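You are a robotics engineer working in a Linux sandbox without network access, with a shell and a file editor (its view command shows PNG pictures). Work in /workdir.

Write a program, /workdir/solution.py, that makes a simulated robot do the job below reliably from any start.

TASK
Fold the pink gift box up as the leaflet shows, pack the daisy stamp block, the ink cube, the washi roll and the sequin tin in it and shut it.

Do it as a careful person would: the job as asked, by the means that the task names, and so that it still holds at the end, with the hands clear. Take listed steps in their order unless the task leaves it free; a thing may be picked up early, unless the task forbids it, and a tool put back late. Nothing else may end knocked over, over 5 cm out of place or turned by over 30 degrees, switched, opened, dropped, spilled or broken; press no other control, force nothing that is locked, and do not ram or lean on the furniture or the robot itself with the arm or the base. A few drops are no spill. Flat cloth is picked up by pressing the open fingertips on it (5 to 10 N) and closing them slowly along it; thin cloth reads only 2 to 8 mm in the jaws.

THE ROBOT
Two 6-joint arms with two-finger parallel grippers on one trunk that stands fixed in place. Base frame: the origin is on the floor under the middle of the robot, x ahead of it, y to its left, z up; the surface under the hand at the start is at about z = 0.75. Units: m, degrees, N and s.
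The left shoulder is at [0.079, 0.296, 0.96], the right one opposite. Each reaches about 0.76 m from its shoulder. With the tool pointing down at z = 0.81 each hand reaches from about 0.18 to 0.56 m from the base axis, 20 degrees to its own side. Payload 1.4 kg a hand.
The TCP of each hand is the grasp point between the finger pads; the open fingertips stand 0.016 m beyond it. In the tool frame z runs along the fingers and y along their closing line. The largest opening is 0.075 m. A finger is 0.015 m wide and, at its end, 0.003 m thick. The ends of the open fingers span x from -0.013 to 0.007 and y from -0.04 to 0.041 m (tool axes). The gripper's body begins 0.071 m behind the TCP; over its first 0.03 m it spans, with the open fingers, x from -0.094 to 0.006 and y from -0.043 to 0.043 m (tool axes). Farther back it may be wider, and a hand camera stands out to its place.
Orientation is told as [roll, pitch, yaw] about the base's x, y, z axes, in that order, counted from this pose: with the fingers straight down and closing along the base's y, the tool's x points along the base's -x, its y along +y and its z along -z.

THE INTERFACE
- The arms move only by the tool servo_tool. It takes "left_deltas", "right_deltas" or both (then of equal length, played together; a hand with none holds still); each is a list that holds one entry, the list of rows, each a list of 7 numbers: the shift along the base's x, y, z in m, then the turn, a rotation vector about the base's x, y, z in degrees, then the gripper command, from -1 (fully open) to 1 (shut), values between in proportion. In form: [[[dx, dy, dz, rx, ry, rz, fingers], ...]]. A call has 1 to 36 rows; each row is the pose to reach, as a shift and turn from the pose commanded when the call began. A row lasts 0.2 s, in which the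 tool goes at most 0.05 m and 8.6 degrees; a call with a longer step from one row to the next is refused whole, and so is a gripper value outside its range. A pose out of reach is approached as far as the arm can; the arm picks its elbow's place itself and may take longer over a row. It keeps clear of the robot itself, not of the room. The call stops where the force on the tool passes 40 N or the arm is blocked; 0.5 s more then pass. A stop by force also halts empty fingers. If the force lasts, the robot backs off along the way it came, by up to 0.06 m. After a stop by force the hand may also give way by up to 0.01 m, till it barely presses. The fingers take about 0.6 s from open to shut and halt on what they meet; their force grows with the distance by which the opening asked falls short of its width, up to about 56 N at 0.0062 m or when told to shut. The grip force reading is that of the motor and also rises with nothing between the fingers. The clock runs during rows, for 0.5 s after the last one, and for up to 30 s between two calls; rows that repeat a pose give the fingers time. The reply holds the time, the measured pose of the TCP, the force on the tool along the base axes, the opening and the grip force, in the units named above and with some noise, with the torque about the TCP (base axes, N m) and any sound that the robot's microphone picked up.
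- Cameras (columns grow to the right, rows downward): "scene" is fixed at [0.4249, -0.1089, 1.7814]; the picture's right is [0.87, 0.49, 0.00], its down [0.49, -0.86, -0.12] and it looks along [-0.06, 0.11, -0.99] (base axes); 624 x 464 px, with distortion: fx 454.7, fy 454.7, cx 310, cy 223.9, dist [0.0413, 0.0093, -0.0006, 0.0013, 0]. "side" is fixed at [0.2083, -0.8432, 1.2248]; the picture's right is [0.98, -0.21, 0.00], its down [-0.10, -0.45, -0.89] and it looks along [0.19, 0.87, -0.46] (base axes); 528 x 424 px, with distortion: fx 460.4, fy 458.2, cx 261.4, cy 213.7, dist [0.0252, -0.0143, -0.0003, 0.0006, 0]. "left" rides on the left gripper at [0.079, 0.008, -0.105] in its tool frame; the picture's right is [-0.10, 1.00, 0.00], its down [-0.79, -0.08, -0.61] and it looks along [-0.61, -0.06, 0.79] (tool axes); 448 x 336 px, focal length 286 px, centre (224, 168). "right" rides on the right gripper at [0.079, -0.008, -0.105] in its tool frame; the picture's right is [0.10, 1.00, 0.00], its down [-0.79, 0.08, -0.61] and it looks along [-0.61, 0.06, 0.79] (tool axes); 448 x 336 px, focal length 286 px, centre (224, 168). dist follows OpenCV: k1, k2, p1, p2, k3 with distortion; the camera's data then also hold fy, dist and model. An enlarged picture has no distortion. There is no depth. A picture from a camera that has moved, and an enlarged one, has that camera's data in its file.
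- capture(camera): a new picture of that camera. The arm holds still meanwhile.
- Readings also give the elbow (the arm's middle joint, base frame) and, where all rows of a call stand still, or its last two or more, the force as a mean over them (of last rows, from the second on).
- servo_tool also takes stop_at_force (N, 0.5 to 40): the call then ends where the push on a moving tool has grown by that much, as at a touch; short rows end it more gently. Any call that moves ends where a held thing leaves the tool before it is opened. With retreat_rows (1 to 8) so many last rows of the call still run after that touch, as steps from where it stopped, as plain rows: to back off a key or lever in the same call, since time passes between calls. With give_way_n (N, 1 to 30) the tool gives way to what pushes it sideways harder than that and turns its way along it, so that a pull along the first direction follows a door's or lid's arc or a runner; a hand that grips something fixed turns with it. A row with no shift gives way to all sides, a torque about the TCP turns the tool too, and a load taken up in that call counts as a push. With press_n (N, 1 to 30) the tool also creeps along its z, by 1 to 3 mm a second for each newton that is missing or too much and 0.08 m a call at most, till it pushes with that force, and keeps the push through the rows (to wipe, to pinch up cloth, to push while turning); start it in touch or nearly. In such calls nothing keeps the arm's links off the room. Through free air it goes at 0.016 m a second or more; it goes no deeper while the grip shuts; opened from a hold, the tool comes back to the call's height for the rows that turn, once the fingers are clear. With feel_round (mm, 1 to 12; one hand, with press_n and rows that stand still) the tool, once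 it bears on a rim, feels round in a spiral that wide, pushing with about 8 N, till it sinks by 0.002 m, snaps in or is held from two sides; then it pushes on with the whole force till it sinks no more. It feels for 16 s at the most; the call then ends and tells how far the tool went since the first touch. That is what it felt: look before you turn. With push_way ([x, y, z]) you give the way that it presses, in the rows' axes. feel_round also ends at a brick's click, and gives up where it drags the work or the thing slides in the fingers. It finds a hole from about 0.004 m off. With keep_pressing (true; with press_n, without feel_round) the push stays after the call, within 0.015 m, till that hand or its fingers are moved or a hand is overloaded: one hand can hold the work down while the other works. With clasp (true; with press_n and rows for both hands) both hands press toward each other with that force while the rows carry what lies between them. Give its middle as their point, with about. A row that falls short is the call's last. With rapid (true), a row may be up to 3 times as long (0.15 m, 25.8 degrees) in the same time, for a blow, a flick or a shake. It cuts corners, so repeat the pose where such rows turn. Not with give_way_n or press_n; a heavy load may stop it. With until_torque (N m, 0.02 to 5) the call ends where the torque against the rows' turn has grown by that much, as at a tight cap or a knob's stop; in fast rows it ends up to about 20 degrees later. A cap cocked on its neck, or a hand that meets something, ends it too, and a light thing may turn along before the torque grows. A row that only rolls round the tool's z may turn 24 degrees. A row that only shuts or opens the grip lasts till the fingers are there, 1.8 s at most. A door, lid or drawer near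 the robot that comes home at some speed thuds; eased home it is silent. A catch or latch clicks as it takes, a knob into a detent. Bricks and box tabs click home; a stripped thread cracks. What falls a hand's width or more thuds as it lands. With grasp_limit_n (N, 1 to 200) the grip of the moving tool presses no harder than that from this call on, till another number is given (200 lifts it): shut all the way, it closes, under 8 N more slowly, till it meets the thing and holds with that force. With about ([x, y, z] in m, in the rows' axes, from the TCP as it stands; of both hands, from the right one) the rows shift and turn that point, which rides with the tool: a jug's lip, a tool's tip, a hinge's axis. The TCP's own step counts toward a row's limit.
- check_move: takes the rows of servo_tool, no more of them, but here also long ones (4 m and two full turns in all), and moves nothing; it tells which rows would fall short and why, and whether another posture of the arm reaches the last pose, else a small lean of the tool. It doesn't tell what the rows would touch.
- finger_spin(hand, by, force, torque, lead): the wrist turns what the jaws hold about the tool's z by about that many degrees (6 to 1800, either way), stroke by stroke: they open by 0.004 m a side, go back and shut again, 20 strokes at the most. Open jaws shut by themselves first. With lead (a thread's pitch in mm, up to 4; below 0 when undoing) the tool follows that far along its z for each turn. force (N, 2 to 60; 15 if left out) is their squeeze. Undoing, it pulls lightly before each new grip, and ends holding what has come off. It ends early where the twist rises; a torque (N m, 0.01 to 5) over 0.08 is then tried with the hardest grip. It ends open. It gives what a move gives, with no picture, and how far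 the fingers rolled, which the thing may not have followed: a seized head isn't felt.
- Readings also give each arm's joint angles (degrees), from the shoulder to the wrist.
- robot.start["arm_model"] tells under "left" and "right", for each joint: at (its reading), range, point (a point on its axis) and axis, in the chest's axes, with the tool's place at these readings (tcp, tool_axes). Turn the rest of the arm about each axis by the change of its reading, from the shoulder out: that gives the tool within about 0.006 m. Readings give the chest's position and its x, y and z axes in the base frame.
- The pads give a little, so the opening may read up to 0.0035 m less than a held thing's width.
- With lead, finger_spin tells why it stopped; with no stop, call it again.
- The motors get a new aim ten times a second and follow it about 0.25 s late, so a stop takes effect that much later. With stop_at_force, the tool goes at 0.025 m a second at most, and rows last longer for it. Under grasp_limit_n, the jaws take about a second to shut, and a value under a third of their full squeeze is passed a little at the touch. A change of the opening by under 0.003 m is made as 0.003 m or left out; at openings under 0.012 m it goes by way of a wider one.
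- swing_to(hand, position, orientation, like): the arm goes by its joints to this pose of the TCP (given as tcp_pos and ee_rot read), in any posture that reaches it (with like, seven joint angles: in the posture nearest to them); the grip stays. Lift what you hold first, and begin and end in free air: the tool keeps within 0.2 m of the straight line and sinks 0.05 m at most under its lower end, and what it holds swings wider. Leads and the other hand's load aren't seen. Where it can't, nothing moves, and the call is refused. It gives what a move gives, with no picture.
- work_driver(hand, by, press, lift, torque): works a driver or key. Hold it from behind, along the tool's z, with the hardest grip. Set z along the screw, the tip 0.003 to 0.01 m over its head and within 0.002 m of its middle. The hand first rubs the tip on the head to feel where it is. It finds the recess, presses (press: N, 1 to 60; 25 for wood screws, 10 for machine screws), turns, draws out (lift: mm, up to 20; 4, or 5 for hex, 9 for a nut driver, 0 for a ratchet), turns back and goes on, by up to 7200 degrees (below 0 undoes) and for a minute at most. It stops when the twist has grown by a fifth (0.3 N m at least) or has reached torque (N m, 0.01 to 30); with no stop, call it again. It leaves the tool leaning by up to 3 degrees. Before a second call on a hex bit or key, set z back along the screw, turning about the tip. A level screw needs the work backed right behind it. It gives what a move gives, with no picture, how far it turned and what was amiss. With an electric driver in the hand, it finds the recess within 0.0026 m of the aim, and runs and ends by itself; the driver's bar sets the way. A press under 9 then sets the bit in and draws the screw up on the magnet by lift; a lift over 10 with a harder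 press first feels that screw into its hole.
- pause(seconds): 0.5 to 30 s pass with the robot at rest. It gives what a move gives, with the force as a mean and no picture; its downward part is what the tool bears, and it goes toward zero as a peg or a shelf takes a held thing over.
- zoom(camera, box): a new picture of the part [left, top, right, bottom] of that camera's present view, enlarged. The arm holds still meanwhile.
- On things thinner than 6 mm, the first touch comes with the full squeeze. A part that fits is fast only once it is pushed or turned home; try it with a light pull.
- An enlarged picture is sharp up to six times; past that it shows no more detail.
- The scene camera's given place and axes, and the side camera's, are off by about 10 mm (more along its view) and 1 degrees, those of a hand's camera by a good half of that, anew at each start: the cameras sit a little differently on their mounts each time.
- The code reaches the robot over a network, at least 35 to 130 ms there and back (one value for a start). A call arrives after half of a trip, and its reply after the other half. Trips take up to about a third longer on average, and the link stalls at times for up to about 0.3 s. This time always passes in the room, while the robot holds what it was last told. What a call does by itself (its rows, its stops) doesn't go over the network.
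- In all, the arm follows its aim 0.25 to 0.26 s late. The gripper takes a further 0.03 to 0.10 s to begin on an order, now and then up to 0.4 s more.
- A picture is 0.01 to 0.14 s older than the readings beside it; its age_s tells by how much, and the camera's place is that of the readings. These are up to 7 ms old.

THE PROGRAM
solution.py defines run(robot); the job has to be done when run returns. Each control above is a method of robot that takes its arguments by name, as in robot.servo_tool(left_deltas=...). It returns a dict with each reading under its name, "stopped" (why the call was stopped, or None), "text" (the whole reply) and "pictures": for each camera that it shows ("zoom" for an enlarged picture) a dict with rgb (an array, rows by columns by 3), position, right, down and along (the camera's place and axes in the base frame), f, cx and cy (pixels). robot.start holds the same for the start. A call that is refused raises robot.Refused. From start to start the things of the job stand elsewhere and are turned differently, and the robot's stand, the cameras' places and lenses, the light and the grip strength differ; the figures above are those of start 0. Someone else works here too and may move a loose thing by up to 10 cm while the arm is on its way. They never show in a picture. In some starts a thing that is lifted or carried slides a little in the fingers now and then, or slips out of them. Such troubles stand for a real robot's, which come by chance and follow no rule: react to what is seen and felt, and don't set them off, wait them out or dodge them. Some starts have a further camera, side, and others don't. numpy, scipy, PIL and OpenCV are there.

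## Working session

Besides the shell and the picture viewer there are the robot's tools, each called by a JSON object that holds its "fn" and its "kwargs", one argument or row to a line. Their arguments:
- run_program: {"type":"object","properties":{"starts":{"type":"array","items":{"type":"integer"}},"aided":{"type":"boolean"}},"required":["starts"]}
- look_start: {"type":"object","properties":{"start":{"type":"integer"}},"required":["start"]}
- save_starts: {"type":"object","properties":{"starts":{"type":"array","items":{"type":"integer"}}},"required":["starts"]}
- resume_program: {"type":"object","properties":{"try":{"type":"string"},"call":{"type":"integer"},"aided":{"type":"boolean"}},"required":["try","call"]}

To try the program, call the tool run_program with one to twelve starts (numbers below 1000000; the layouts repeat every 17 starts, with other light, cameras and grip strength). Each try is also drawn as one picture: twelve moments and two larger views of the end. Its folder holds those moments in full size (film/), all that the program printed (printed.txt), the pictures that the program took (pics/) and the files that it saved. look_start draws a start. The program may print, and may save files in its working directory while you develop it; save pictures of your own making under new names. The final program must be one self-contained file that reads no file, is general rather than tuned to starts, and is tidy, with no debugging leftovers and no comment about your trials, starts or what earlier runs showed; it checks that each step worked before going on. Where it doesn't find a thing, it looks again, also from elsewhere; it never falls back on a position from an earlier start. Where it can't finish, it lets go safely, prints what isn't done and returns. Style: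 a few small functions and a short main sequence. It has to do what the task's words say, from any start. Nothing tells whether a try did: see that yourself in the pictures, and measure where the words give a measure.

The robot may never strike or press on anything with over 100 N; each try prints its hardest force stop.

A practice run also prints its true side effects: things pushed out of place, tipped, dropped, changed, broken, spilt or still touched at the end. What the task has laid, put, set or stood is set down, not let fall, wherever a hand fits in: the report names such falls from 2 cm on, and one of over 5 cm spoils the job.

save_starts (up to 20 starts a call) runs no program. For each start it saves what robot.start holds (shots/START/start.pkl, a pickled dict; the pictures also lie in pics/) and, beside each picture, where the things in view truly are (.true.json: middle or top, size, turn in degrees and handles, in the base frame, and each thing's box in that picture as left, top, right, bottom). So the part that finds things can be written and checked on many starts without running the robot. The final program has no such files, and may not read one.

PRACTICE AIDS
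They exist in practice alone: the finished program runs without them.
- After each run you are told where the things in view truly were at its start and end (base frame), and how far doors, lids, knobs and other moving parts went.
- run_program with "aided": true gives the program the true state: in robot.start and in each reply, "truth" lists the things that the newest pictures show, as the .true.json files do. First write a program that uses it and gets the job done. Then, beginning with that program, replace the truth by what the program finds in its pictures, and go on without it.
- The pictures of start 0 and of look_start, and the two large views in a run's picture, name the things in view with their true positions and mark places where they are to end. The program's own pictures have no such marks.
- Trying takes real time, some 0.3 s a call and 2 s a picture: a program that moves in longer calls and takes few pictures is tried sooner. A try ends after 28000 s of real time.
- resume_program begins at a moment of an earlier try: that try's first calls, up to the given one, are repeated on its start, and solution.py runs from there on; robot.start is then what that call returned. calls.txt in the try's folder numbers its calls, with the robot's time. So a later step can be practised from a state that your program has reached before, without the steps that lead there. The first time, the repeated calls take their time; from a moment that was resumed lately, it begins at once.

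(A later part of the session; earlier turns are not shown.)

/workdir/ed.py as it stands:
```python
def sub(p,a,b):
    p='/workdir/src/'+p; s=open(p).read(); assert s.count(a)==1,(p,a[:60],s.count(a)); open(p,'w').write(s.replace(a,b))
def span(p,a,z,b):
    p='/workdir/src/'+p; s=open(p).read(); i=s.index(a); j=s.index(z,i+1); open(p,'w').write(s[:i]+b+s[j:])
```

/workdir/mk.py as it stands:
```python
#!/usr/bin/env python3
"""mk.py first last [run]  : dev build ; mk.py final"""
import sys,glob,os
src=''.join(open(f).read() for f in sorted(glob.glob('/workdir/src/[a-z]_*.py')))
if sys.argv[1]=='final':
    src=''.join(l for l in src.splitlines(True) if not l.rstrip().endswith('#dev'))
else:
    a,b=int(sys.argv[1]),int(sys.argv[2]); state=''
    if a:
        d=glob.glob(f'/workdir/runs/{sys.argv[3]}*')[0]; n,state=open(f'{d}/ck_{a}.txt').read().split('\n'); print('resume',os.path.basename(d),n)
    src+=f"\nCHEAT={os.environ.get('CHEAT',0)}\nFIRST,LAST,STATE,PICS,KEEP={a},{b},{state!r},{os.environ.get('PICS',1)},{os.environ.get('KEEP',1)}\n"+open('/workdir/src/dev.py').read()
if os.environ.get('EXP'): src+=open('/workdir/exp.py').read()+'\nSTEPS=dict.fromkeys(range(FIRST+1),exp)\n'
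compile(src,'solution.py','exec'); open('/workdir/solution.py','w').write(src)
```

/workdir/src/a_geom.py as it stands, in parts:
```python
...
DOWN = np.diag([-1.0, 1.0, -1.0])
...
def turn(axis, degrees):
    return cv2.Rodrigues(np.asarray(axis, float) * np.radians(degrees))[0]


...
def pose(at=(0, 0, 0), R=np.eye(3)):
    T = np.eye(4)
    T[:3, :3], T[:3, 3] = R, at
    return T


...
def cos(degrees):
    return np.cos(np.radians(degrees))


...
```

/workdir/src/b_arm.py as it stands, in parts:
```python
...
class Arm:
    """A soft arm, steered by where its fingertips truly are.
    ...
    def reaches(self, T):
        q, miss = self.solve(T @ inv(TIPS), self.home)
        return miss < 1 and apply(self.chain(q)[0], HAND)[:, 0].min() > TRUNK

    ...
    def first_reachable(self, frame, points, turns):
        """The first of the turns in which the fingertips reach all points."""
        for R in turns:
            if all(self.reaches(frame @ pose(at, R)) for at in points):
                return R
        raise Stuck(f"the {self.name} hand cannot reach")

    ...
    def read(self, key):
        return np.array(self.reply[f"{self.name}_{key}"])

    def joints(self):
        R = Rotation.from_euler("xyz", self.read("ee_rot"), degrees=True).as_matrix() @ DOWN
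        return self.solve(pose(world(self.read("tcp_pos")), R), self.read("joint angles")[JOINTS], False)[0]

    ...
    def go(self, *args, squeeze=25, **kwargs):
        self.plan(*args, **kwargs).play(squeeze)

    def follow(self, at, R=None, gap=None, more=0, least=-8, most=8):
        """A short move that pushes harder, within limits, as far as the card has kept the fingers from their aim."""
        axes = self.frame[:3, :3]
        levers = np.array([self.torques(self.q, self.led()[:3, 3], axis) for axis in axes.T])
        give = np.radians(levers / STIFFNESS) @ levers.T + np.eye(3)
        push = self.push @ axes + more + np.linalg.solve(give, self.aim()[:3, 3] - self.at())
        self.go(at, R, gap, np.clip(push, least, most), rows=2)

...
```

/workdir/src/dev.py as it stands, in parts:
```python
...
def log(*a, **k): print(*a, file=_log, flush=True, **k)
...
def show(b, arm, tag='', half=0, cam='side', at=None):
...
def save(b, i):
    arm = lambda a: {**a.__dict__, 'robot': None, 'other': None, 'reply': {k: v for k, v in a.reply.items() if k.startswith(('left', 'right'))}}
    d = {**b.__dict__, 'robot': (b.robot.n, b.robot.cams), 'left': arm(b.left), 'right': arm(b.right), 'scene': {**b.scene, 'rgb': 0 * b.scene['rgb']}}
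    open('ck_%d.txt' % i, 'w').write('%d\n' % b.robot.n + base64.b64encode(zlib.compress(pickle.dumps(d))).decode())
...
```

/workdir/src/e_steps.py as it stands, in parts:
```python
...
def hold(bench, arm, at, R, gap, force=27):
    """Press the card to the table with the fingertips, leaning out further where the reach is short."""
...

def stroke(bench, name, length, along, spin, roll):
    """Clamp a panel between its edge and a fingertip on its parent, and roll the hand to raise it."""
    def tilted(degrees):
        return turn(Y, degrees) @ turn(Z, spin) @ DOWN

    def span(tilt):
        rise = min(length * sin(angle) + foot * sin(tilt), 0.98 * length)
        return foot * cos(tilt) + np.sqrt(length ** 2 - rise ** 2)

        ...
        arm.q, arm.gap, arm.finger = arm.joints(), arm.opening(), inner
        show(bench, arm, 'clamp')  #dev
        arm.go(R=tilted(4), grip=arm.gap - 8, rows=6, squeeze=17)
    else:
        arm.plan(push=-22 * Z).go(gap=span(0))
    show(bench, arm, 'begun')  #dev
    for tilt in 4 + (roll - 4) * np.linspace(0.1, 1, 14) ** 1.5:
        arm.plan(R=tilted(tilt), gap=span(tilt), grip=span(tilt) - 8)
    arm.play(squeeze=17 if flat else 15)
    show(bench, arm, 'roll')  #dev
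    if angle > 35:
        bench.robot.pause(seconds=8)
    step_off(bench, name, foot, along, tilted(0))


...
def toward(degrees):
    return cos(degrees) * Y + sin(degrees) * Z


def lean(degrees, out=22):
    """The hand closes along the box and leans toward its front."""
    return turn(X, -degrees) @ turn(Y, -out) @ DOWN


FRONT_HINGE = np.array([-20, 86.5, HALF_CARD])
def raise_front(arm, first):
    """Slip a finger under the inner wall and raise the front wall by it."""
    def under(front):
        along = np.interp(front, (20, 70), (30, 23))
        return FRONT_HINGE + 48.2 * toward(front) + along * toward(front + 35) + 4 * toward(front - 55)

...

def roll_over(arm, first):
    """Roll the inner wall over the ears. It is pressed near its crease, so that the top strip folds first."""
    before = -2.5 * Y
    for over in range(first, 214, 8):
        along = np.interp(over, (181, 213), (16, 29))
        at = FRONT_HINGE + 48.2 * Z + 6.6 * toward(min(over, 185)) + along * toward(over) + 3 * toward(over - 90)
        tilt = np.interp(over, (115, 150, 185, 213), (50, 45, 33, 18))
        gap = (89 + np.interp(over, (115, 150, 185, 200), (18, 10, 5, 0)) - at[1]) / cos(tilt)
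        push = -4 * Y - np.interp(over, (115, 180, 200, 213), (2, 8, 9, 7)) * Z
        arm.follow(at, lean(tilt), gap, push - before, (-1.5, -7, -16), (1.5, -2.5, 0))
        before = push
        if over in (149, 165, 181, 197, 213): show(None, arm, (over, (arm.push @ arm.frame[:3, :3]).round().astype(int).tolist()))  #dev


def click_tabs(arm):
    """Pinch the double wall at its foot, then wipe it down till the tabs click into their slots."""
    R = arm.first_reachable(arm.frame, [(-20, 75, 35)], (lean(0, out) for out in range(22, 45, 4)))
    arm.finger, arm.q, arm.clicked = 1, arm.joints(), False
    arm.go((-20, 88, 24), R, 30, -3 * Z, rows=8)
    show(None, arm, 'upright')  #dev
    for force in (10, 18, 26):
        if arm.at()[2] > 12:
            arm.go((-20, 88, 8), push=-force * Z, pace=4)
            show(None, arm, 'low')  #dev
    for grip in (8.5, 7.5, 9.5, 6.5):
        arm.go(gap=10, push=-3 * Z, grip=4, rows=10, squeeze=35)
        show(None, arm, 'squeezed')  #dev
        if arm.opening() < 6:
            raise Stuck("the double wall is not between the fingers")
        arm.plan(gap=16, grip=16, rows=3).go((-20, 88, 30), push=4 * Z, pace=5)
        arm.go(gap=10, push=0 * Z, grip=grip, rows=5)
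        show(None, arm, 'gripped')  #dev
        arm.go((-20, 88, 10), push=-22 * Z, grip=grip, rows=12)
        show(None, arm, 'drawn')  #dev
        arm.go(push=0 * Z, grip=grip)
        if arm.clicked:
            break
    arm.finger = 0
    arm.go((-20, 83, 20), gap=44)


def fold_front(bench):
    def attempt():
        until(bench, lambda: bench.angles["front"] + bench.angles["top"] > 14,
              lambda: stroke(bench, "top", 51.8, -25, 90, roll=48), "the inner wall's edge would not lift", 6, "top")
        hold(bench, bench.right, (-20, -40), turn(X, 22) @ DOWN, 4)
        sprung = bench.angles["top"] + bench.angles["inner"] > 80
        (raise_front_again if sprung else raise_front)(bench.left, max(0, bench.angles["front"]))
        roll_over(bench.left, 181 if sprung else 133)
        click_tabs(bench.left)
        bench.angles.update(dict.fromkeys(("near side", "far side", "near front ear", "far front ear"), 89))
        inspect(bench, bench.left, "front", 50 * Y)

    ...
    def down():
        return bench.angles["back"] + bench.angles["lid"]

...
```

```bash
cd /workdir && f(){ cut -c1-170 runs/093_start$1/log.txt | sed -n "/== done $2/,/== done $3/p" | sed 's/Ty[-0-9.]* //; s/  */ /g; s/box \[[- 01]*\]//; s/; the commanded.*//' | head -$4; }; for s in 3 5; do echo "--- $s"; f $s 2 3 22; done; for s in 6 8; do echo "--- $s"; f $s 2 3 20 | tail -12; done
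```

```text
--- 3
== done 2 fold_ears call 285 sim 680 real 713
clamp r [ 15 -26 2] e [ 1 -1 4] F [-1 2 26] o69/12 box [-1 2 1 0 0] ffe:84 fs:87 nfe:87 ns:86
begun r [ 15 -23 3] e [1 1 5] F [-3 2 22] o69/14 box [-1 2 1 0 0] inner:4 top:4
roll r [ 8 -24 2] e [-6 0 4] F [-1 1 24] o53/5  inner:48 top:17
 look#20 [ 404. -232.] -11.7 sc 328 off [0 0 1 0 0] top 26(5.9) #cam 
WRONG top
hold r [-23 -37 5] e [-3 2 0] F [ 1 0 29] o4/0  top:6
under l [-18 173 5] e [ 2 9 -2] F [-3 4 2] o0/17  inner:26 top:9
0 l [-16 161 22] e [4 0 7] F [-1 4 0] o0/18  front:7 inner:36 top:14
45 l [-25 125 64] e [-5 -4 3] F [-1 3 -1] o0/17  front:48 inner:34
90 l [-18 73 76] e [ 2 -3 5] F [-2 3 2] o50/1  ffe:89 fs:85 front:84 nfe:89
(149, [-2, -2, -6]) l [-19 62 66] e [ 1 -7 2] F [1 1 6] o44/2  ffe:90 front:90 inner:46 top:20
(165, [-2, -2, -6]) l [-19 59 60] e [ 1 -7 2] F [1 2 6] o41/1  ffe:91 inner:55 nfe:91 top:22
(181, [-2, -2, -6]) l [-18 59 52] e [ 2 -5 0] F [0 2 6] o38/1  inner:69 top:25
(197, [-2, -2, -6]) l [-18 56 46] e [ 2 -1 0] F [0 4 6] o36/0  inner:82 nfe:92 top:28
(213, [-2, -2, -4]) l [-17 53 41] e [ 3 -1 5] F [-1 6 6] o36/1  inner:91
upright l [-14 85 33] e [ 6 -3 9] F [-3 3 6] o29/1  inner:113 nfe:91 top:26
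low l [-15 85 11] e [ 5 -3 3] F [ 2 -1 11] o30/6  ffe:90 inner:118 nfe:90 top:32
squeezed l [-14 84 8] e [ 6 -4 0] F [ 3 -3 2] o18/26  fs:87 inner:124 ns:87 top:42
gripped l [-17 88 17] e [ 3 0 -13] F [ 5 -4 0] o10/8  inner:121 top:56
drawn l [-20 86 7] e [ 0 -2 -3] F [ 1 -1 26] o9/6  fs:88 inner:120 ns:88 top:59
squeezed l [-19 88 6] e [ 1 0 -4] F [-1 0 6] o9/36  
--- 5
== done 2 fold_ears call 259 sim 604 real 617
clamp r [ 20 -31 2] e [ 2 -2 4] F [-2 1 28] o70/13  ffe:88 fs:86 nfe:87 ns:87
begun r [ 17 -29 3] e [-1 0 6] F [-1 1 23] o69/14  inner:4 top:5
roll r [ 12 -31 4] e [-6 -2 6] F [-6 0 23] o54/3  inner:44 top:24
 look#19 [ 406. -215.] -10.8 sc 408 off [0 0 1 0 0] top 23(7.8) #cam 
WRONG top
hold r [-24 -36 6] e [-4 3 1] F [ 0 -1 30] o3/0  top:8
under l [-16 172 7] e [ 4 8 -1] F [-4 7 5] o0/0  inner:18
0 l [-15 161 21] e [ 5 -1 5] F [0 2 0] o0/0  front:4 inner:29 top:16
45 l [-19 128 65] e [ 1 -1 4] F [ 1 3 -2] o0/0  front:44 top:17
90 l [-19 72 79] e [ 1 -5 8] F [-1 2 5] o50/0  ffe:89 front:88 inner:28 nfe:89
(149, [0, -2, -9]) l [-19 62 70] e [ 1 -7 6] F [-1 1 9] o45/3  ffe:91 front:90 inner:44 top:28
(165, [-1, -2, -10]) l [-19 62 56] e [ 1 -4 -3] F [2 0 7] o42/3  ffe:89 front:85 inner:46 top:68
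(181, [-2, -2, -8]) l [-20 60 48] e [ 0 -4 -4] F [2 0 6] o37/2  fs:88 front:87 ns:88 top:80
(197, [-2, -2, -6]) l [-30 53 38] e [-10 -5 -7] F [-1 1 4] o36/2  inner:43 top:87
(213, [0, -2, -2]) l [-31 52 32] e [-12 -2 -4] F [-3 5 2] o36/2  ffe:92 fs:89 front:89 nfe:92 ns:89 top:90
upright l [-29 88 20] e [-9 0 -4] F [-4 4 3] o28/2  ffe:90 fs:90 inner:56 nfe:90 ns:90 top:97
low l [-27 86 9] e [-7 -2 1] F [ 0 0 16] o31/0  inner:60
squeezed l [-26 88 10] e [-6 0 2] F [ 1 -2 3] o9/26  fs:88 inner:108 ns:88 top:72
TEXT ['heard: click, click']
gripped l [-16 88 38] e [4 0 8] F [ 4 -4 4] o9/28  inner:100 top:80
drawn l [-17 86 30] e [ 3 -2 20] F [-3 3 32] o9/28  
--- 6
0 l [-17 166 17] e [3 5 2] F [-1 4 1] o0/21  front:2 inner:8 top:31
45 l [-22 126 64] e [-2 -3 3] F [-1 3 -2] o0/22  front:46 top:33
90 l [-19 75 73] e [ 1 -1 3] F [-2 3 3] o50/0  ffe:91 front:90 inner:6 nfe:90 ns:86 top:29
(149, [0, -3, -7]) l [-18 67 66] e [ 2 -2 3] F [0 4 8] o45/2  ffe:97 front:91 inner:11 nfe:98 top:51
(165, [-1, -2, -9]) l [-17 63 61] e [ 3 -2 2] F [ 0 4 11] o42/2  ffe:99 fs:85 inner:12 nfe:99 top:67
(181, [-2, -2, -10]) l [-17 62 58] e [ 3 -2 6] F [ 0 6 14] o37/2  fs:86 inner:16 top:72
(197, [-1, -4, -13]) l [-16 59 54] e [4 2 9] F [-1 8 18] o37/2  fs:88 inner:18 ns:88 top:80
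TEXT ['stopped in row 2 (left hand): the force on the tool passed its limit at 40 N (the readings are from after the stop)
MISHAP the front wall did not lock | the left arm was held up ['roll_over', 'follow', 'go', 'play']
TEXT ['stopped in row 7 (left hand): the held thing left the tool
 look#20 [ 365. -210.] -10.6 sc 359 off [0 0 0 0 0] front 54(?) top 60(?) inner 15(?) #cam 
hold r [-25 -35 7] e [-5 3 1] F [-1 -3 32] o3/0  ffe:88 fs:83 front:52 inner:23 nfe:85 ns:87 top:55
--- 8
0 l [-21 181 5] e [ -1 19 -10] F [-3 11 2] o0/45  
45 l [-21 126 63] e [-1 -3 2] F [ 0 4 -2] o0/45  front:48 inner:7 top:28
90 l [-18 75 76] e [ 2 -2 5] F [-3 4 3] o50/0  ffe:92 fs:83 front:91 inner:6 nfe:92 top:26
(149, [-1, -3, -7]) l [-17 66 68] e [ 3 -3 4] F [0 4 8] o44/2  ffe:96 inner:11 nfe:97 top:48
(165, [-2, -3, -8]) l [-16 63 62] e [ 4 -3 3] F [ 1 4 11] o41/2  ffe:99 fs:84 inner:13 nfe:99 top:63
(181, [-2, -3, -10]) l [-16 62 59] e [ 4 -2 7] F [-1 4 14] o38/2  inner:17 top:66
TEXT ['stopped in row 2 (left hand): the force on the tool passed its limit at 40 N (the readings are from after the stop)
MISHAP the front wall did not lock | the left arm was held up ['roll_over', 'follow', 'go', 'play']
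 look#27 [ 326. -234.] -10.8 sc 329 off [0 1 1 0 0] front 52(?) top 43(?) inner 40(23.9) #cam 
WRONG inner
hold r [-25 -36 6] e [-4 2 1] F [ 0 -3 32] o4/0  ffe:86 fs:85 front:52 inner:24 nfe:88 top:54
again l [-20 95 26] e [ 0 6 -6] F [-1 6 1] o60/1  ffe:88 front:78 top:55
```

```bash
cd /workdir
python3 - <<'E'
exec(open('/workdir/ed.py').read())
sub('e_steps.py','''        along = np.interp(front, (20, 70), (30, 23))
        return FRONT_HINGE + 48.2 * toward(front) + along * toward(front + 35)''','''        return FRONT_HINGE + 48.2 * toward(front) + 30 * toward(front + 35)''')
span('e_steps.py','def roll_over','def click_tabs','''def roll_over(arm, first):
    """Roll the inner wall over the ears, while the other finger comes up behind the front wall."""
    before = -2.5 * Y
    for over in range(first, 214, 8):
        at = FRONT_HINGE + 48.2 * Z + 6.6 * toward(min(over, 185)) + 28 * toward(over) + 3 * toward(over - 90)
        tilt = np.interp(over, (115, 150, 185, 213), (50, 45, 33, 18))
        gap = (89 + np.interp(over, (115, 150, 185), (15, 6, 0)) - at[1]) / cos(tilt)
        push = -3.5 * Y - np.interp(over, (115, 180, 200, 213), (2, 5, 8, 7)) * Z
        arm.follow(at, lean(tilt), gap, push - before, (-1.5, -6, -12), (1.5, -2.5, 0))
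        before = push
        if over in (149, 181, 213): show(None, arm, (over, (arm.push @ arm.frame[:3, :3]).round().astype(int).tolist()))  #dev


''')
E
cat > exp.py <<'E'
def exp(b):
    arm = b.left
    stroke(b, "top", 51.8, -25, 90, roll=48)
    hold(b, b.right, (-20, -40), turn(X, 22) @ DOWN, 4)
    raise_front(arm, 0)
    save(b, 10)
    roll_over(arm, 133)
    R = arm.first_reachable(arm.frame, [(-20, 75, 35)], (lean(0, out) for out in range(22, 45, 4)))
    arm.finger, arm.q, arm.clicked = 1, arm.joints(), False
    arm.go((-20, 88, 24), R, 30, -3 * Z, rows=8)
    show(None, arm, 'upright')
    save(b, 11)
    out = next(out for out in range(22, 60, 4) if arm.reaches(arm.frame @ pose((-20, 83, 25), lean(-20, out))))
    log('out', out)
    arm.go(R=lean(0, out), gap=10, push=-3 * Z, grip=4, rows=10, squeeze=35)
    show(None, arm, 'squeezed')
    for squeeze in (35, 56):
        arm.go(push=-10 * Z, grip=0, squeeze=squeeze)
        for L in (-5, -10, -15, -20):
            arm.go(R=lean(L, out), grip=0, rows=3, squeeze=squeeze)
            show(None, arm, (squeeze, L))
        arm.go(R=lean(0, out), push=-3 * Z, grip=20, rows=6)
        show(None, arm, 'back')
E
EXP=1 PICS=0 ./mk.py 3 3 093_start3
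```

```text
resume 093_start3 285
```

{"fn": "resume_program", "kwargs": {
  "try": "093_start3",
  "call": 285,
  "aided": true
}}

```text
start 3: the program ran to its end; ended at 837 s after 90 calls; force stops 0; side effects: none; picture: runs/094_start3/film.png
truly, at the start (base frame, m): pink gift box middle [0.552, -0.21, 0.751], turned 159.0 degrees; daisy stamp block middle [0.492, 0.154, 0.768], turned -45.0 degrees; pink gift box inside top [0.551, -0.212, 0.753], turned 159.0 degrees; ink cube middle [0.544, 0.093, 0.768], turned -55.0 degrees; washi roll middle [0.424, 0.095, 0.768], turned 131.0 degrees; sequin tin middle [0.476, 0.034, 0.767], turned -39.0 degrees; order board middle [0.484, 0.094, 0.754], turned -49.0 degrees; pink gift box right back ear middle [0.4, -0.27, 0.751], turned to 0.0 degrees (shut 90.0, open 0.0); pink gift box right side middle [0.439, -0.167, 0.751], turned to 0.0 degrees (shut 90.0, open 0.0); pink gift box right front ear middle [0.479, -0.062, 0.751], turned to -0.0 degrees (shut 90.0, open 0.0); pink gift box right lid wing middle [0.37, -0.375, 0.751], turned to 0.0 degrees (shut 90.0, open 0.0); pink gift box back wall middle [0.512, -0.313, 0.751], turned to -0.0 degrees (shut 90.0, open 0.0); pink gift box lid middle [0.475, -0.412, 0.751], turned to 0.0 degrees (shut 90.0, open 0.0); pink gift box front wall middle [0.591, -0.106, 0.751], turned to -0.0 degrees (shut 90.0, open 0.0); pink gift box wall top middle [0.601, -0.081, 0.751], turned to -0.0 degrees (shut 90.0, open 0.0); pink gift box inner wall middle [0.611, -0.056, 0.751], turned to 0.0 degrees (shut 90.0, open 0.0)
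truly, at the end (base frame, m): pink gift box middle [0.4, -0.23, 0.751], turned 170.0 degrees; daisy stamp block middle [0.492, 0.154, 0.768], turned -45.0 degrees; pink gift box inside top [0.399, -0.232, 0.753], turned 170.0 degrees; ink cube middle [0.544, 0.093, 0.768], turned -55.0 degrees; washi roll middle [0.424, 0.095, 0.768], turned 131.0 degrees; sequin tin middle [0.476, 0.034, 0.767], turned -39.0 degrees; pink gift box right lid wing middle [0.254, -0.428, 0.752], turned to -0.0 degrees (shut 90.0, open 0.0); pink gift box lid flap middle [0.346, -0.543, 0.751], turned to 0.0 degrees (shut 90.0, open 0.0); pink gift box lid middle [0.363, -0.444, 0.752], turned to -0.0 degrees (shut 90.0, open 0.0); pink gift box right back ear middle [0.315, -0.301, 0.777], turned to 89.0 degrees (shut 90.0, open 0.0); pink gift box back wall middle [0.381, -0.34, 0.752], turned to 0.0 degrees (shut 90.0, open 0.0); pink gift box left lid wing middle [0.472, -0.465, 0.752], turned to 0.1 degrees (shut 90.0, open 0.0); pink gift box left back ear middle [0.455, -0.326, 0.777], turned to 86.1 degrees (shut 90.0, open 0.0); pink gift box right side middle [0.303, -0.214, 0.776], turned to 86.1 degrees (shut 90.0, open 0.0); pink gift box left side middle [0.496, -0.247, 0.776], turned to 87.0 degrees (shut 90.0, open 0.0); pink gift box right front ear middle [0.346, -0.136, 0.777], turned to 87.4 degrees (shut 90.0, open 0.0)
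truly, parts that move: pink gift box right back ear turns from 90 (shut) to 0 (open) degrees: 0 at the start, -21.2 to 150.2 on the way, 89 at the end; pink gift box right side turns from 90 (shut) to 0 (open) degrees: 0 at the start, 0 to 143.7 on the way, 86.1 at the end; pink gift box right front ear turns from 90 (shut) to 0 (open) degrees: -0 at the start, -21.3 to 147.2 on the way, 87.4 at the end; pink gift box right lid wing turns from 90 (shut) to 0 (open) degrees: 0 at the start, 0 to 0 on the way, -0 at the end; pink gift box back wall turns from 90 (shut) to 0 (open) degrees: -0 at the start, -0.1 to 2.2 on the way, 0 at the end; pink gift box lid turns from 90 (shut) to 0 (open) degrees: 0 at the start, -0.1 to 0.2 on the way, -0 at the end; pink gift box front wall turns from 90 (shut) to 0 (open) degrees: -0 at the start, -0.1 to 90.6 on the way, 52.3 at the end; pink gift box wall top turns from 90 (shut) to 0 (open) degrees: -0 at the start, -0 to 60.4 on the way, 33.1 at the end
```

```bash
cd /workdir && cat > lg.sh <<'E'
#!/bin/bash
# lg.sh runprefix [from] [to] [head]
f=$(ls -d /workdir/runs/$1*|head -1)/log.txt
if [ -n "$2" ]; then sed -n "/== done $2/,/== done $3/p" $f; else cat $f; fi | cut -c1-200 | sed 's/Ty[-0-9.]* //; s/  */ /g; s/box \[[- 01]*\]//; s/; the commanded.*//; s/#cam.*//; s/(the readings.*//' | head -${4:-200}
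E
chmod +x lg.sh; ./lg.sh 094
```

```text
clamp r [ 19 -28 2] e [ 1 -1 4] F [ 0 1 26] o71/14  fbe:86 ffe:84 fs:87 nbe:89 nfe:87 ns:86
begun r [ 18 -25 3] e [1 1 5] F [-1 1 23] o71/14  inner:4 top:5
TEXT ['stopped in row 14 (right hand): the held thing left the tool
roll r [ 12 -28 -3] e [-5 -2 -1] F [ 1 2 30] o52/0 box [ 0 -3 1 1 0] inner:20 top:7
 look#1 [ 402. -235.] -11.3 sc 344 off [0 0 1 0 0] top 27(7.1) 
WRONG top
hold r [-23 -38 4] e [-3 2 0] F [ 0 0 30] o3/0  
under l [-19 174 4] e [ 1 9 -4] F [-3 4 2] o0/18  inner:24 top:10
0 l [-17 160 22] e [ 3 -2 6] F [-2 3 -1] o0/18  front:7 inner:35 top:16
45 l [-23 127 68] e [-3 -3 4] F [ 0 3 -2] o0/18  front:46 inner:33
90 l [-18 70 81] e [ 2 -3 4] F [-2 3 3] o50/2  ffe:88 fs:85 front:78 inner:39 top:18
(149, [-1, -2, -5]) l [-20 54 68] e [ 0 -4 -2] F [-1 1 5] o54/2  ffe:89 front:88 inner:47 nfe:89 top:22
(181, [-2, -2, -5]) l [-19 52 54] e [1 0 2] F [0 5 5] o45/1  ffe:91 front:91 inner:63 nfe:92 top:27
(213, [-1, -2, -3]) l [-36 56 20] e [-16 1 -16] F [-2 3 0] o35/2  ffe:90 front:89 inner:117 nfe:90
upright l [-31 86 14] e [-11 -2 -10] F [-3 2 1] o31/2  fs:86 inner:122 top:28
out 42
squeezed l [-34 90 8] e [-14 2 -16] F [ 2 -3 1] o9/29  fs:88 front:91 ns:88 top:58
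(35, -5) l [-32 88 10] e [-12 0 -14] F [-5 5 9] o9/32  inner:120 top:60
(35, -10) l [-32 88 11] e [-12 0 -13] F [-5 8 11] o12/33  
TEXT ['stopped in row 3 (left hand): the arm was blocked
TEXT ['stopped in row 8 (left hand): the arm was blocked
(35, -15) l [-31 87 12] e [-11 -1 -12] F [-4 7 14] o16/32 box [ 0 -2 0 0 0] 
(35, -20) l [-30 87 14] e [-10 -1 -10] F [-6 11 16] o18/33 box [ 1 -2 0 0 0] 
back l [-32 95 7] e [-12 7 -17] F [ 0 -1 3] o20/0 box [ 1 -2 0 0 0] 
TEXT ['stopped in row 3 (left hand): the arm was blocked
TEXT ['stopped in row 8 (left hand): the arm was blocked
(56, -5) l [-31 86 8] e [-11 -2 -16] F [-5 4 11] o9/52 box [ 1 -2 0 0 0] 
TEXT ['stopped in row 3 (left hand): the arm was blocked
TEXT ['stopped in row 8 (left hand): the arm was blocked
TEXT ['stopped in row 8 (left hand): the arm was blocked
TEXT ['stopped in row 8 (left hand): the arm was blocked
FAILED exp Stuck('the left arm was held up') 
```

```bash
cd /workdir
python3 - <<'E'
exec(open('/workdir/ed.py').read())
sub('e_steps.py','def stroke(bench, name, length, along, spin, roll):','def stroke(bench, name, length, along, spin, roll, squeeze=16):')
sub('e_steps.py','    arm.play(squeeze=17 if flat else 15)\n','    arm.play(squeeze)\n')
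sub('e_steps.py','''stroke(bench, "top", 51.8, -25, 90, roll=48)''','''stroke(bench, "top", 51.8, -25, 90, roll=48, squeeze=9)''')
E
cat > exp.py <<'E'
def exp(b):
    play = Arm.play
    def stepwise(s, squeeze=25):
        if squeeze != SQ: return play(s, squeeze)
        rows = s.rows
        for part in rows[:4], rows[4:7], rows[7:10], rows[10:12], rows[12:]:
            s.rows = part; play(s, squeeze); show(b, s, 'part')
    Arm.play = stepwise
    SQ = 9
    stroke(b, "top", 51.8, -25, 90, roll=48, squeeze=SQ)
E
EXP=1 PICS=0 ./mk.py 3 3 093_start3
```

```text
resume 093_start3 285
```

{"fn": "resume_program", "kwargs": {
  "try": "093_start3",
  "call": 285,
  "aided": true
}}

```text
start 3: the program ran to its end; ended at 720 s after 22 calls; force stops 0; side effects: none; picture: runs/095_start3/film.png
truly, at the start (base frame, m): pink gift box middle [0.552, -0.21, 0.751], turned 159.0 degrees; daisy stamp block middle [0.492, 0.154, 0.768], turned -45.0 degrees; pink gift box inside top [0.551, -0.212, 0.753], turned 159.0 degrees; ink cube middle [0.544, 0.093, 0.768], turned -55.0 degrees; washi roll middle [0.424, 0.095, 0.768], turned 131.0 degrees; sequin tin middle [0.476, 0.034, 0.767], turned -39.0 degrees; order board middle [0.484, 0.094, 0.754], turned -49.0 degrees; pink gift box right back ear middle [0.4, -0.27, 0.751], turned to 0.0 degrees (shut 90.0, open 0.0); pink gift box right side middle [0.439, -0.167, 0.751], turned to 0.0 degrees (shut 90.0, open 0.0); pink gift box right front ear middle [0.479, -0.062, 0.751], turned to -0.0 degrees (shut 90.0, open 0.0); pink gift box right lid wing middle [0.37, -0.375, 0.751], turned to 0.0 degrees (shut 90.0, open 0.0); pink gift box back wall middle [0.512, -0.313, 0.751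], turned to -0.0 degrees (shut 90.0, open 0.0); pink gift box lid middle [0.475, -0.412, 0.751], turned to 0.0 degrees (shut 90.0, open 0.0); pink gift box front wall middle [0.591, -0.106, 0.751], turned to -0.0 degrees (shut 90.0, open 0.0); pink gift box wall top middle [0.601, -0.081, 0.751], turned to -0.0 degrees (shut 90.0, open 0.0); pink gift box inner wall middle [0.611, -0.056, 0.751], turned to 0.0 degrees (shut 90.0, open 0.0)
truly, at the end (base frame, m): pink gift box middle [0.401, -0.229, 0.752], turned 169.0 degrees; daisy stamp block middle [0.492, 0.154, 0.768], turned -45.0 degrees; pink gift box inside top [0.401, -0.231, 0.753], turned 169.0 degrees; ink cube middle [0.544, 0.093, 0.768], turned -55.0 degrees; washi roll middle [0.424, 0.095, 0.768], turned 131.0 degrees; sequin tin middle [0.476, 0.034, 0.767], turned -39.0 degrees; pink gift box right front ear middle [0.35, -0.132, 0.778], turned to 87.1 degrees (shut 90.0, open 0.0); pink gift box front wall middle [0.423, -0.12, 0.751], turned to 0.0 degrees (shut 90.0, open 0.0); pink gift box wall top middle [0.429, -0.094, 0.752], turned to 14.9 degrees (shut 90.0, open 0.0); pink gift box right side middle [0.305, -0.21, 0.776], turned to 85.8 degrees (shut 90.0, open 0.0); pink gift box left front ear middle [0.486, -0.158, 0.777], turned to 83.4 degrees (shut 90.0, open 0.0); pink gift box inner wall middle [0.434, -0.069, 0.76], turned to 2.3 degrees (shut 90.0, open 0.0); pink gift box left side middle [0.497, -0.248, 0.776], turned to 86.9 degrees (shut 90.0, open 0.0); pink gift box right back ear middle [0.315, -0.297, 0.777], turned to 88.9 degrees (shut 90.0, open 0.0); pink gift box left back ear middle [0.454, -0.326, 0.777], turned to 86.0 degrees (shut 90.0, open 0.0); pink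 gift box back wall middle [0.379, -0.338, 0.752], turned to -0.0 degrees (shut 90.0, open 0.0)
truly, parts that move: pink gift box right back ear turns from 90 (shut) to 0 (open) degrees: 0 at the start, 0 to 89.2 on the way, 88.9 at the end; pink gift box right side turns from 90 (shut) to 0 (open) degrees: 0 at the start, 0 to 85.8 on the way, 85.8 at the end; pink gift box right front ear turns from 90 (shut) to 0 (open) degrees: -0 at the start, -0 to 87.2 on the way, 87.1 at the end; pink gift box right lid wing turns from 90 (shut) to 0 (open) degrees: 0 at the start, 0 to 0 on the way, -0 at the end; pink gift box back wall turns from 90 (shut) to 0 (open) degrees: -0 at the start, -0 to -0 on the way, -0 at the end; pink gift box lid turns from 90 (shut) to 0 (open) degrees: 0 at the start, 0 to 0 on the way, -0 at the end; pink gift box front wall turns from 90 (shut) to 0 (open) degrees: -0 at the start, -0.1 to -0 on the way, 0 at the end; pink gift box wall top turns from 90 (shut) to 0 (open) degrees: -0 at the start, -0 to 33 on the way, 14.9 at the end
```

```bash
cd /workdir && ./lg.sh 095; for s in 2 6; do echo "--- $s"; ./lg.sh 093_start$s 6 7 22; done; echo --- 1; ./lg.sh 093_start1 6 7 22
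```

```text
clamp r [ 14 -27 2] e [ 1 -1 4] F [ 2 -1 26] o68/13 box [-1 2 1 0 0] fbe:86 ffe:84 fs:87 nbe:89 nfe:87 ns:86
begun r [ 13 -25 2] e [1 1 5] F [-1 1 22] o67/14 box [-1 2 1 0 0] inner:4 top:4
part r [ 2 -24 3] e [-11 2 6] F [-2 1 22] o65/11 box [-1 2 1 0 0] inner:9 top:9
part r [ 5 -25 3] e [-8 0 6] F [-2 2 22] o64/7 box [-1 2 1 0 0] inner:14 top:15
part r [ 6 -25 4] e [-7 1 6] F [-3 1 22] o60/7  inner:15 top:26
part r [ 7 -25 4] e [-6 1 6] F [-4 0 19] o57/7  top:33
TEXT ['stopped in row 2 (right hand): the held thing left the tool
part r [ 9 -27 -3] e [-3 -2 -1] F [ 1 1 29] o52/0  inner:2 top:15
roll r [ 9 -27 -3] e [-3 -2 -1] F [ 1 1 29] o52/0  
 look#1 [ 403. -233.] -11.6 sc 344 off [-1 0 1 1 0] top 17(14.9) 
== done 3 exp call 307 sim 720 real 45
--- 2
== done 6 pack_things call 737 sim 1619 real 1865
 look#44 [ 388. -154.] -0.1 sc 302 off [-1 0 0 0 0] back 33(32.7) 
hold l [ 3 76 57] e [ 0 -5 4] F [ 2 -3 17] o41/7  inner:93
30 r [ 2 -41 138] e [ 2 -3 1] F [ 2 -3 0] o0/11 box [-2 14 13 0 8] back:90 inner:87 lid:14 top:92
60 r [ 2 0 100] e [ 2 1 -1] F [ 0 -2 2] o0/12 box [ 1 29 11 3 7] lid:55 nbe:90
horn l [-2 79 35] e [ -2 8 -10] F [-2 4 3] o34/3 box [ 4 15 9 4 6] lid:62
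70 r [ 1 2 91] e [ 1 -5 5] F [-3 -7 9] o0/11 box [ 6 14 4 4 2] flap:60 lid:64
TEXT ['stopped in row 4 (left hand): the held thing left the tool
TEXT ['stopped in row 4 (left hand): the held thing left the tool
levered l [-3 92 28] e [ -3 17 -14] F [-1 4 -1] o17/0 box [11 24 0 8 0] flap:105
76 r [ 7 12 81] e [7 2 5] F [-1 -1 4] o0/12 box [11 24 0 8 0] lid:70
84 r [ 6 12 66] e [6 0 4] F [ 0 -2 5] o0/12 box [10 22 1 7 0] back:87 flap:108 lid:85 ns:90
pressed r [ 5 15 60] e [5 2 8] F [-1 -2 11] o0/11 box [10 22 0 7 0] back:90 flap:93
 elsewhere? [100.1 162.3 0. 0. 0. -32. ]
 look#45 [ 398. -134.] 7.5 sc 312 off [0 2 0 0 0] lid 87(?) back 89(87.0) flap 80(?) 
pressed r [-5 17 61] e [-5 3 10] F [-4 -6 15] o0/0 box [0 2 0 0 0] back:90 flap:94
 look#46 [ 403. -126.] 6.2 sc 289 off [-1 0 0 0 0] lid 88(?) back 87(86.9) flap 90(?) 
pressed r [-5 17 61] e [-5 4 9] F [-5 -5 15] o0/13  
 look#47 [ 408. -123.] 6.9 sc 299 off [0 0 0 0 0] lid 89(?) back 87(87.0) flap 80(?) 
FAILED shut_lid Stuck('the lid does not stay shut') 
--- 6
== done 6 pack_things call 718 sim 1575 real 1832
 look#38 [ 353. -155.] -0.6 sc 372 off [0 1 0 0 0] back 33(33.1) 
hold l [ 0 80 41] e [ -4 1 -12] F [-1 -2 18] o39/0 box [-2 23 1 1 0] back:31 inner:98
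30 r [ 1 -39 137] e [ 1 -1 0] F [ 1 -2 1] o0/22 box [-3 24 12 0 7] back:90 lid:10
60 r [ -1 1 101] e [-1 1 0] F [-1 -3 2] o0/22 box [-3 23 1 0 0] lid:54
TEXT ['stopped in row 3 (left hand): the held thing left the tool
horn l [ 0 75 37] e [ 0 4 -7] F [-3 10 8] o33/7 box [ 5 11 13 3 8] flap:67 lid:62
MISHAP the lid does not stay shut | the lid is caught ['tuck_flap', 'lower_lid']
 look#39 [ 363. -141.] 2.3 sc 188 off [ 0 -1 0 0 0] lid 30(29.4) back 34(35.4) flap 69(-1.2) 
WRONG flap
hold l [ 2 79 60] e [ 0 -5 4] F [-2 2 21] o41/7 box [ 1 -2 0 0 0] back:36 inner:95 top:84
30.0 r [ -3 -35 137] e [-3 3 0] F [ 1 -3 -1] o0/27 box [ 1 -2 0 0 0] back:78 flap:-1 lid:50 nfe:91
60.0 r [ -1 0 102] e [-1 0 0] F [0 0 2] o0/27 box [ 1 -2 0 0 0] back:87 lid:65
horn l [ 0 69 48] e [ 0 -2 3] F [-1 2 3] o34/0 box [ 1 -2 0 0 0] nfe:90
70 r [ 0 6 86] e [ 0 -1 1] F [0 0 2] o0/26 box [ 1 -2 0 0 0] back:90 lid:71
levered l [ 2 74 44] e [ 2 -1 2] F [-1 2 1] o18/1  back:86 flap:-52 lid:76
76 r [ 1 9 81] e [ 1 -1 5] F [-2 -4 8] o0/27  back:90 flap:-53 lid:74
84 r [ 2 13 64] e [2 1 2] F [ 0 -1 6] o0/26 box [2 3 0 1 0] back:88 flap:-71 lid:87
pressed r [-1 14 56] e [-1 0 4] F [-2 -2 11] o0/27 box [0 6 0 2 0] flap:-22 lid:92
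 look#40 [ 363. -134.] 4.2 sc 270 off [0 2 0 0 0] lid 36(41.7) back 41(37.0) flap 72(-7.2) 
WRONG flap
hold l [ 3 84 41] e [ -3 3 -12] F [-1 -1 17] o40/0 box [ 1 26 0 0 0] back:51 inner:94 top:85
--- 1
== done 6 pack_things call 592 sim 1381 real 1592
 look#37 [ 373. -151.] -1.4 sc 273 off [-1 1 0 0 0] back 31(32.8) 
hold l [ 3 80 59] e [ 0 -4 4] F [ 1 -1 20] o41/7  inner:94 top:85
30 r [ 1 -39 137] e [1 0 0] F [ 2 -3 1] o0/12  back:90 inner:89 lid:30 top:90
60 r [ 0 -1 100] e [ 0 -1 -2] F [ 0 -2 2] o0/12  lid:61
horn l [-1 70 46] e [-1 -1 1] F [-2 1 3] o35/0  
70 r [ 0 5 91] e [ 0 -2 5] F [-3 -6 10] o0/12 box [0 2 0 0 0] lid:67
TEXT ['stopped in row 4 (left hand): the held thing left the tool
levered l [ 0 81 41] e [0 6 0] F [-2 3 0] o18/0 box [5 7 0 1 0] flap:98 lid:69 top:91
76 r [ 5 10 82] e [5 0 6] F [-1 -3 7] o0/11 box [5 7 0 1 0] back:88 lid:74
84 r [ 5 12 63] e [ 5 -1 1] F [-1 -2 4] o0/12 box [5 7 0 1 0] back:87 flap:110 lid:88
pressed r [ 3 13 52] e [ 3 -1 0] F [ 1 -1 7] o0/11 box [4 8 0 1 0] flap:85 lid:95 ns:90
 elsewhere? [123.2 170.8 0. 0. 0. -32. ]
 look#38 [ 378. -144.] -0.5 sc 262 off [-1 1 0 0 0] lid 91(94.8) back 88(87.5) flap 90(?) 
WRONG lid
== done 7 shut_lid call 653 sim 1518 real 1778
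```

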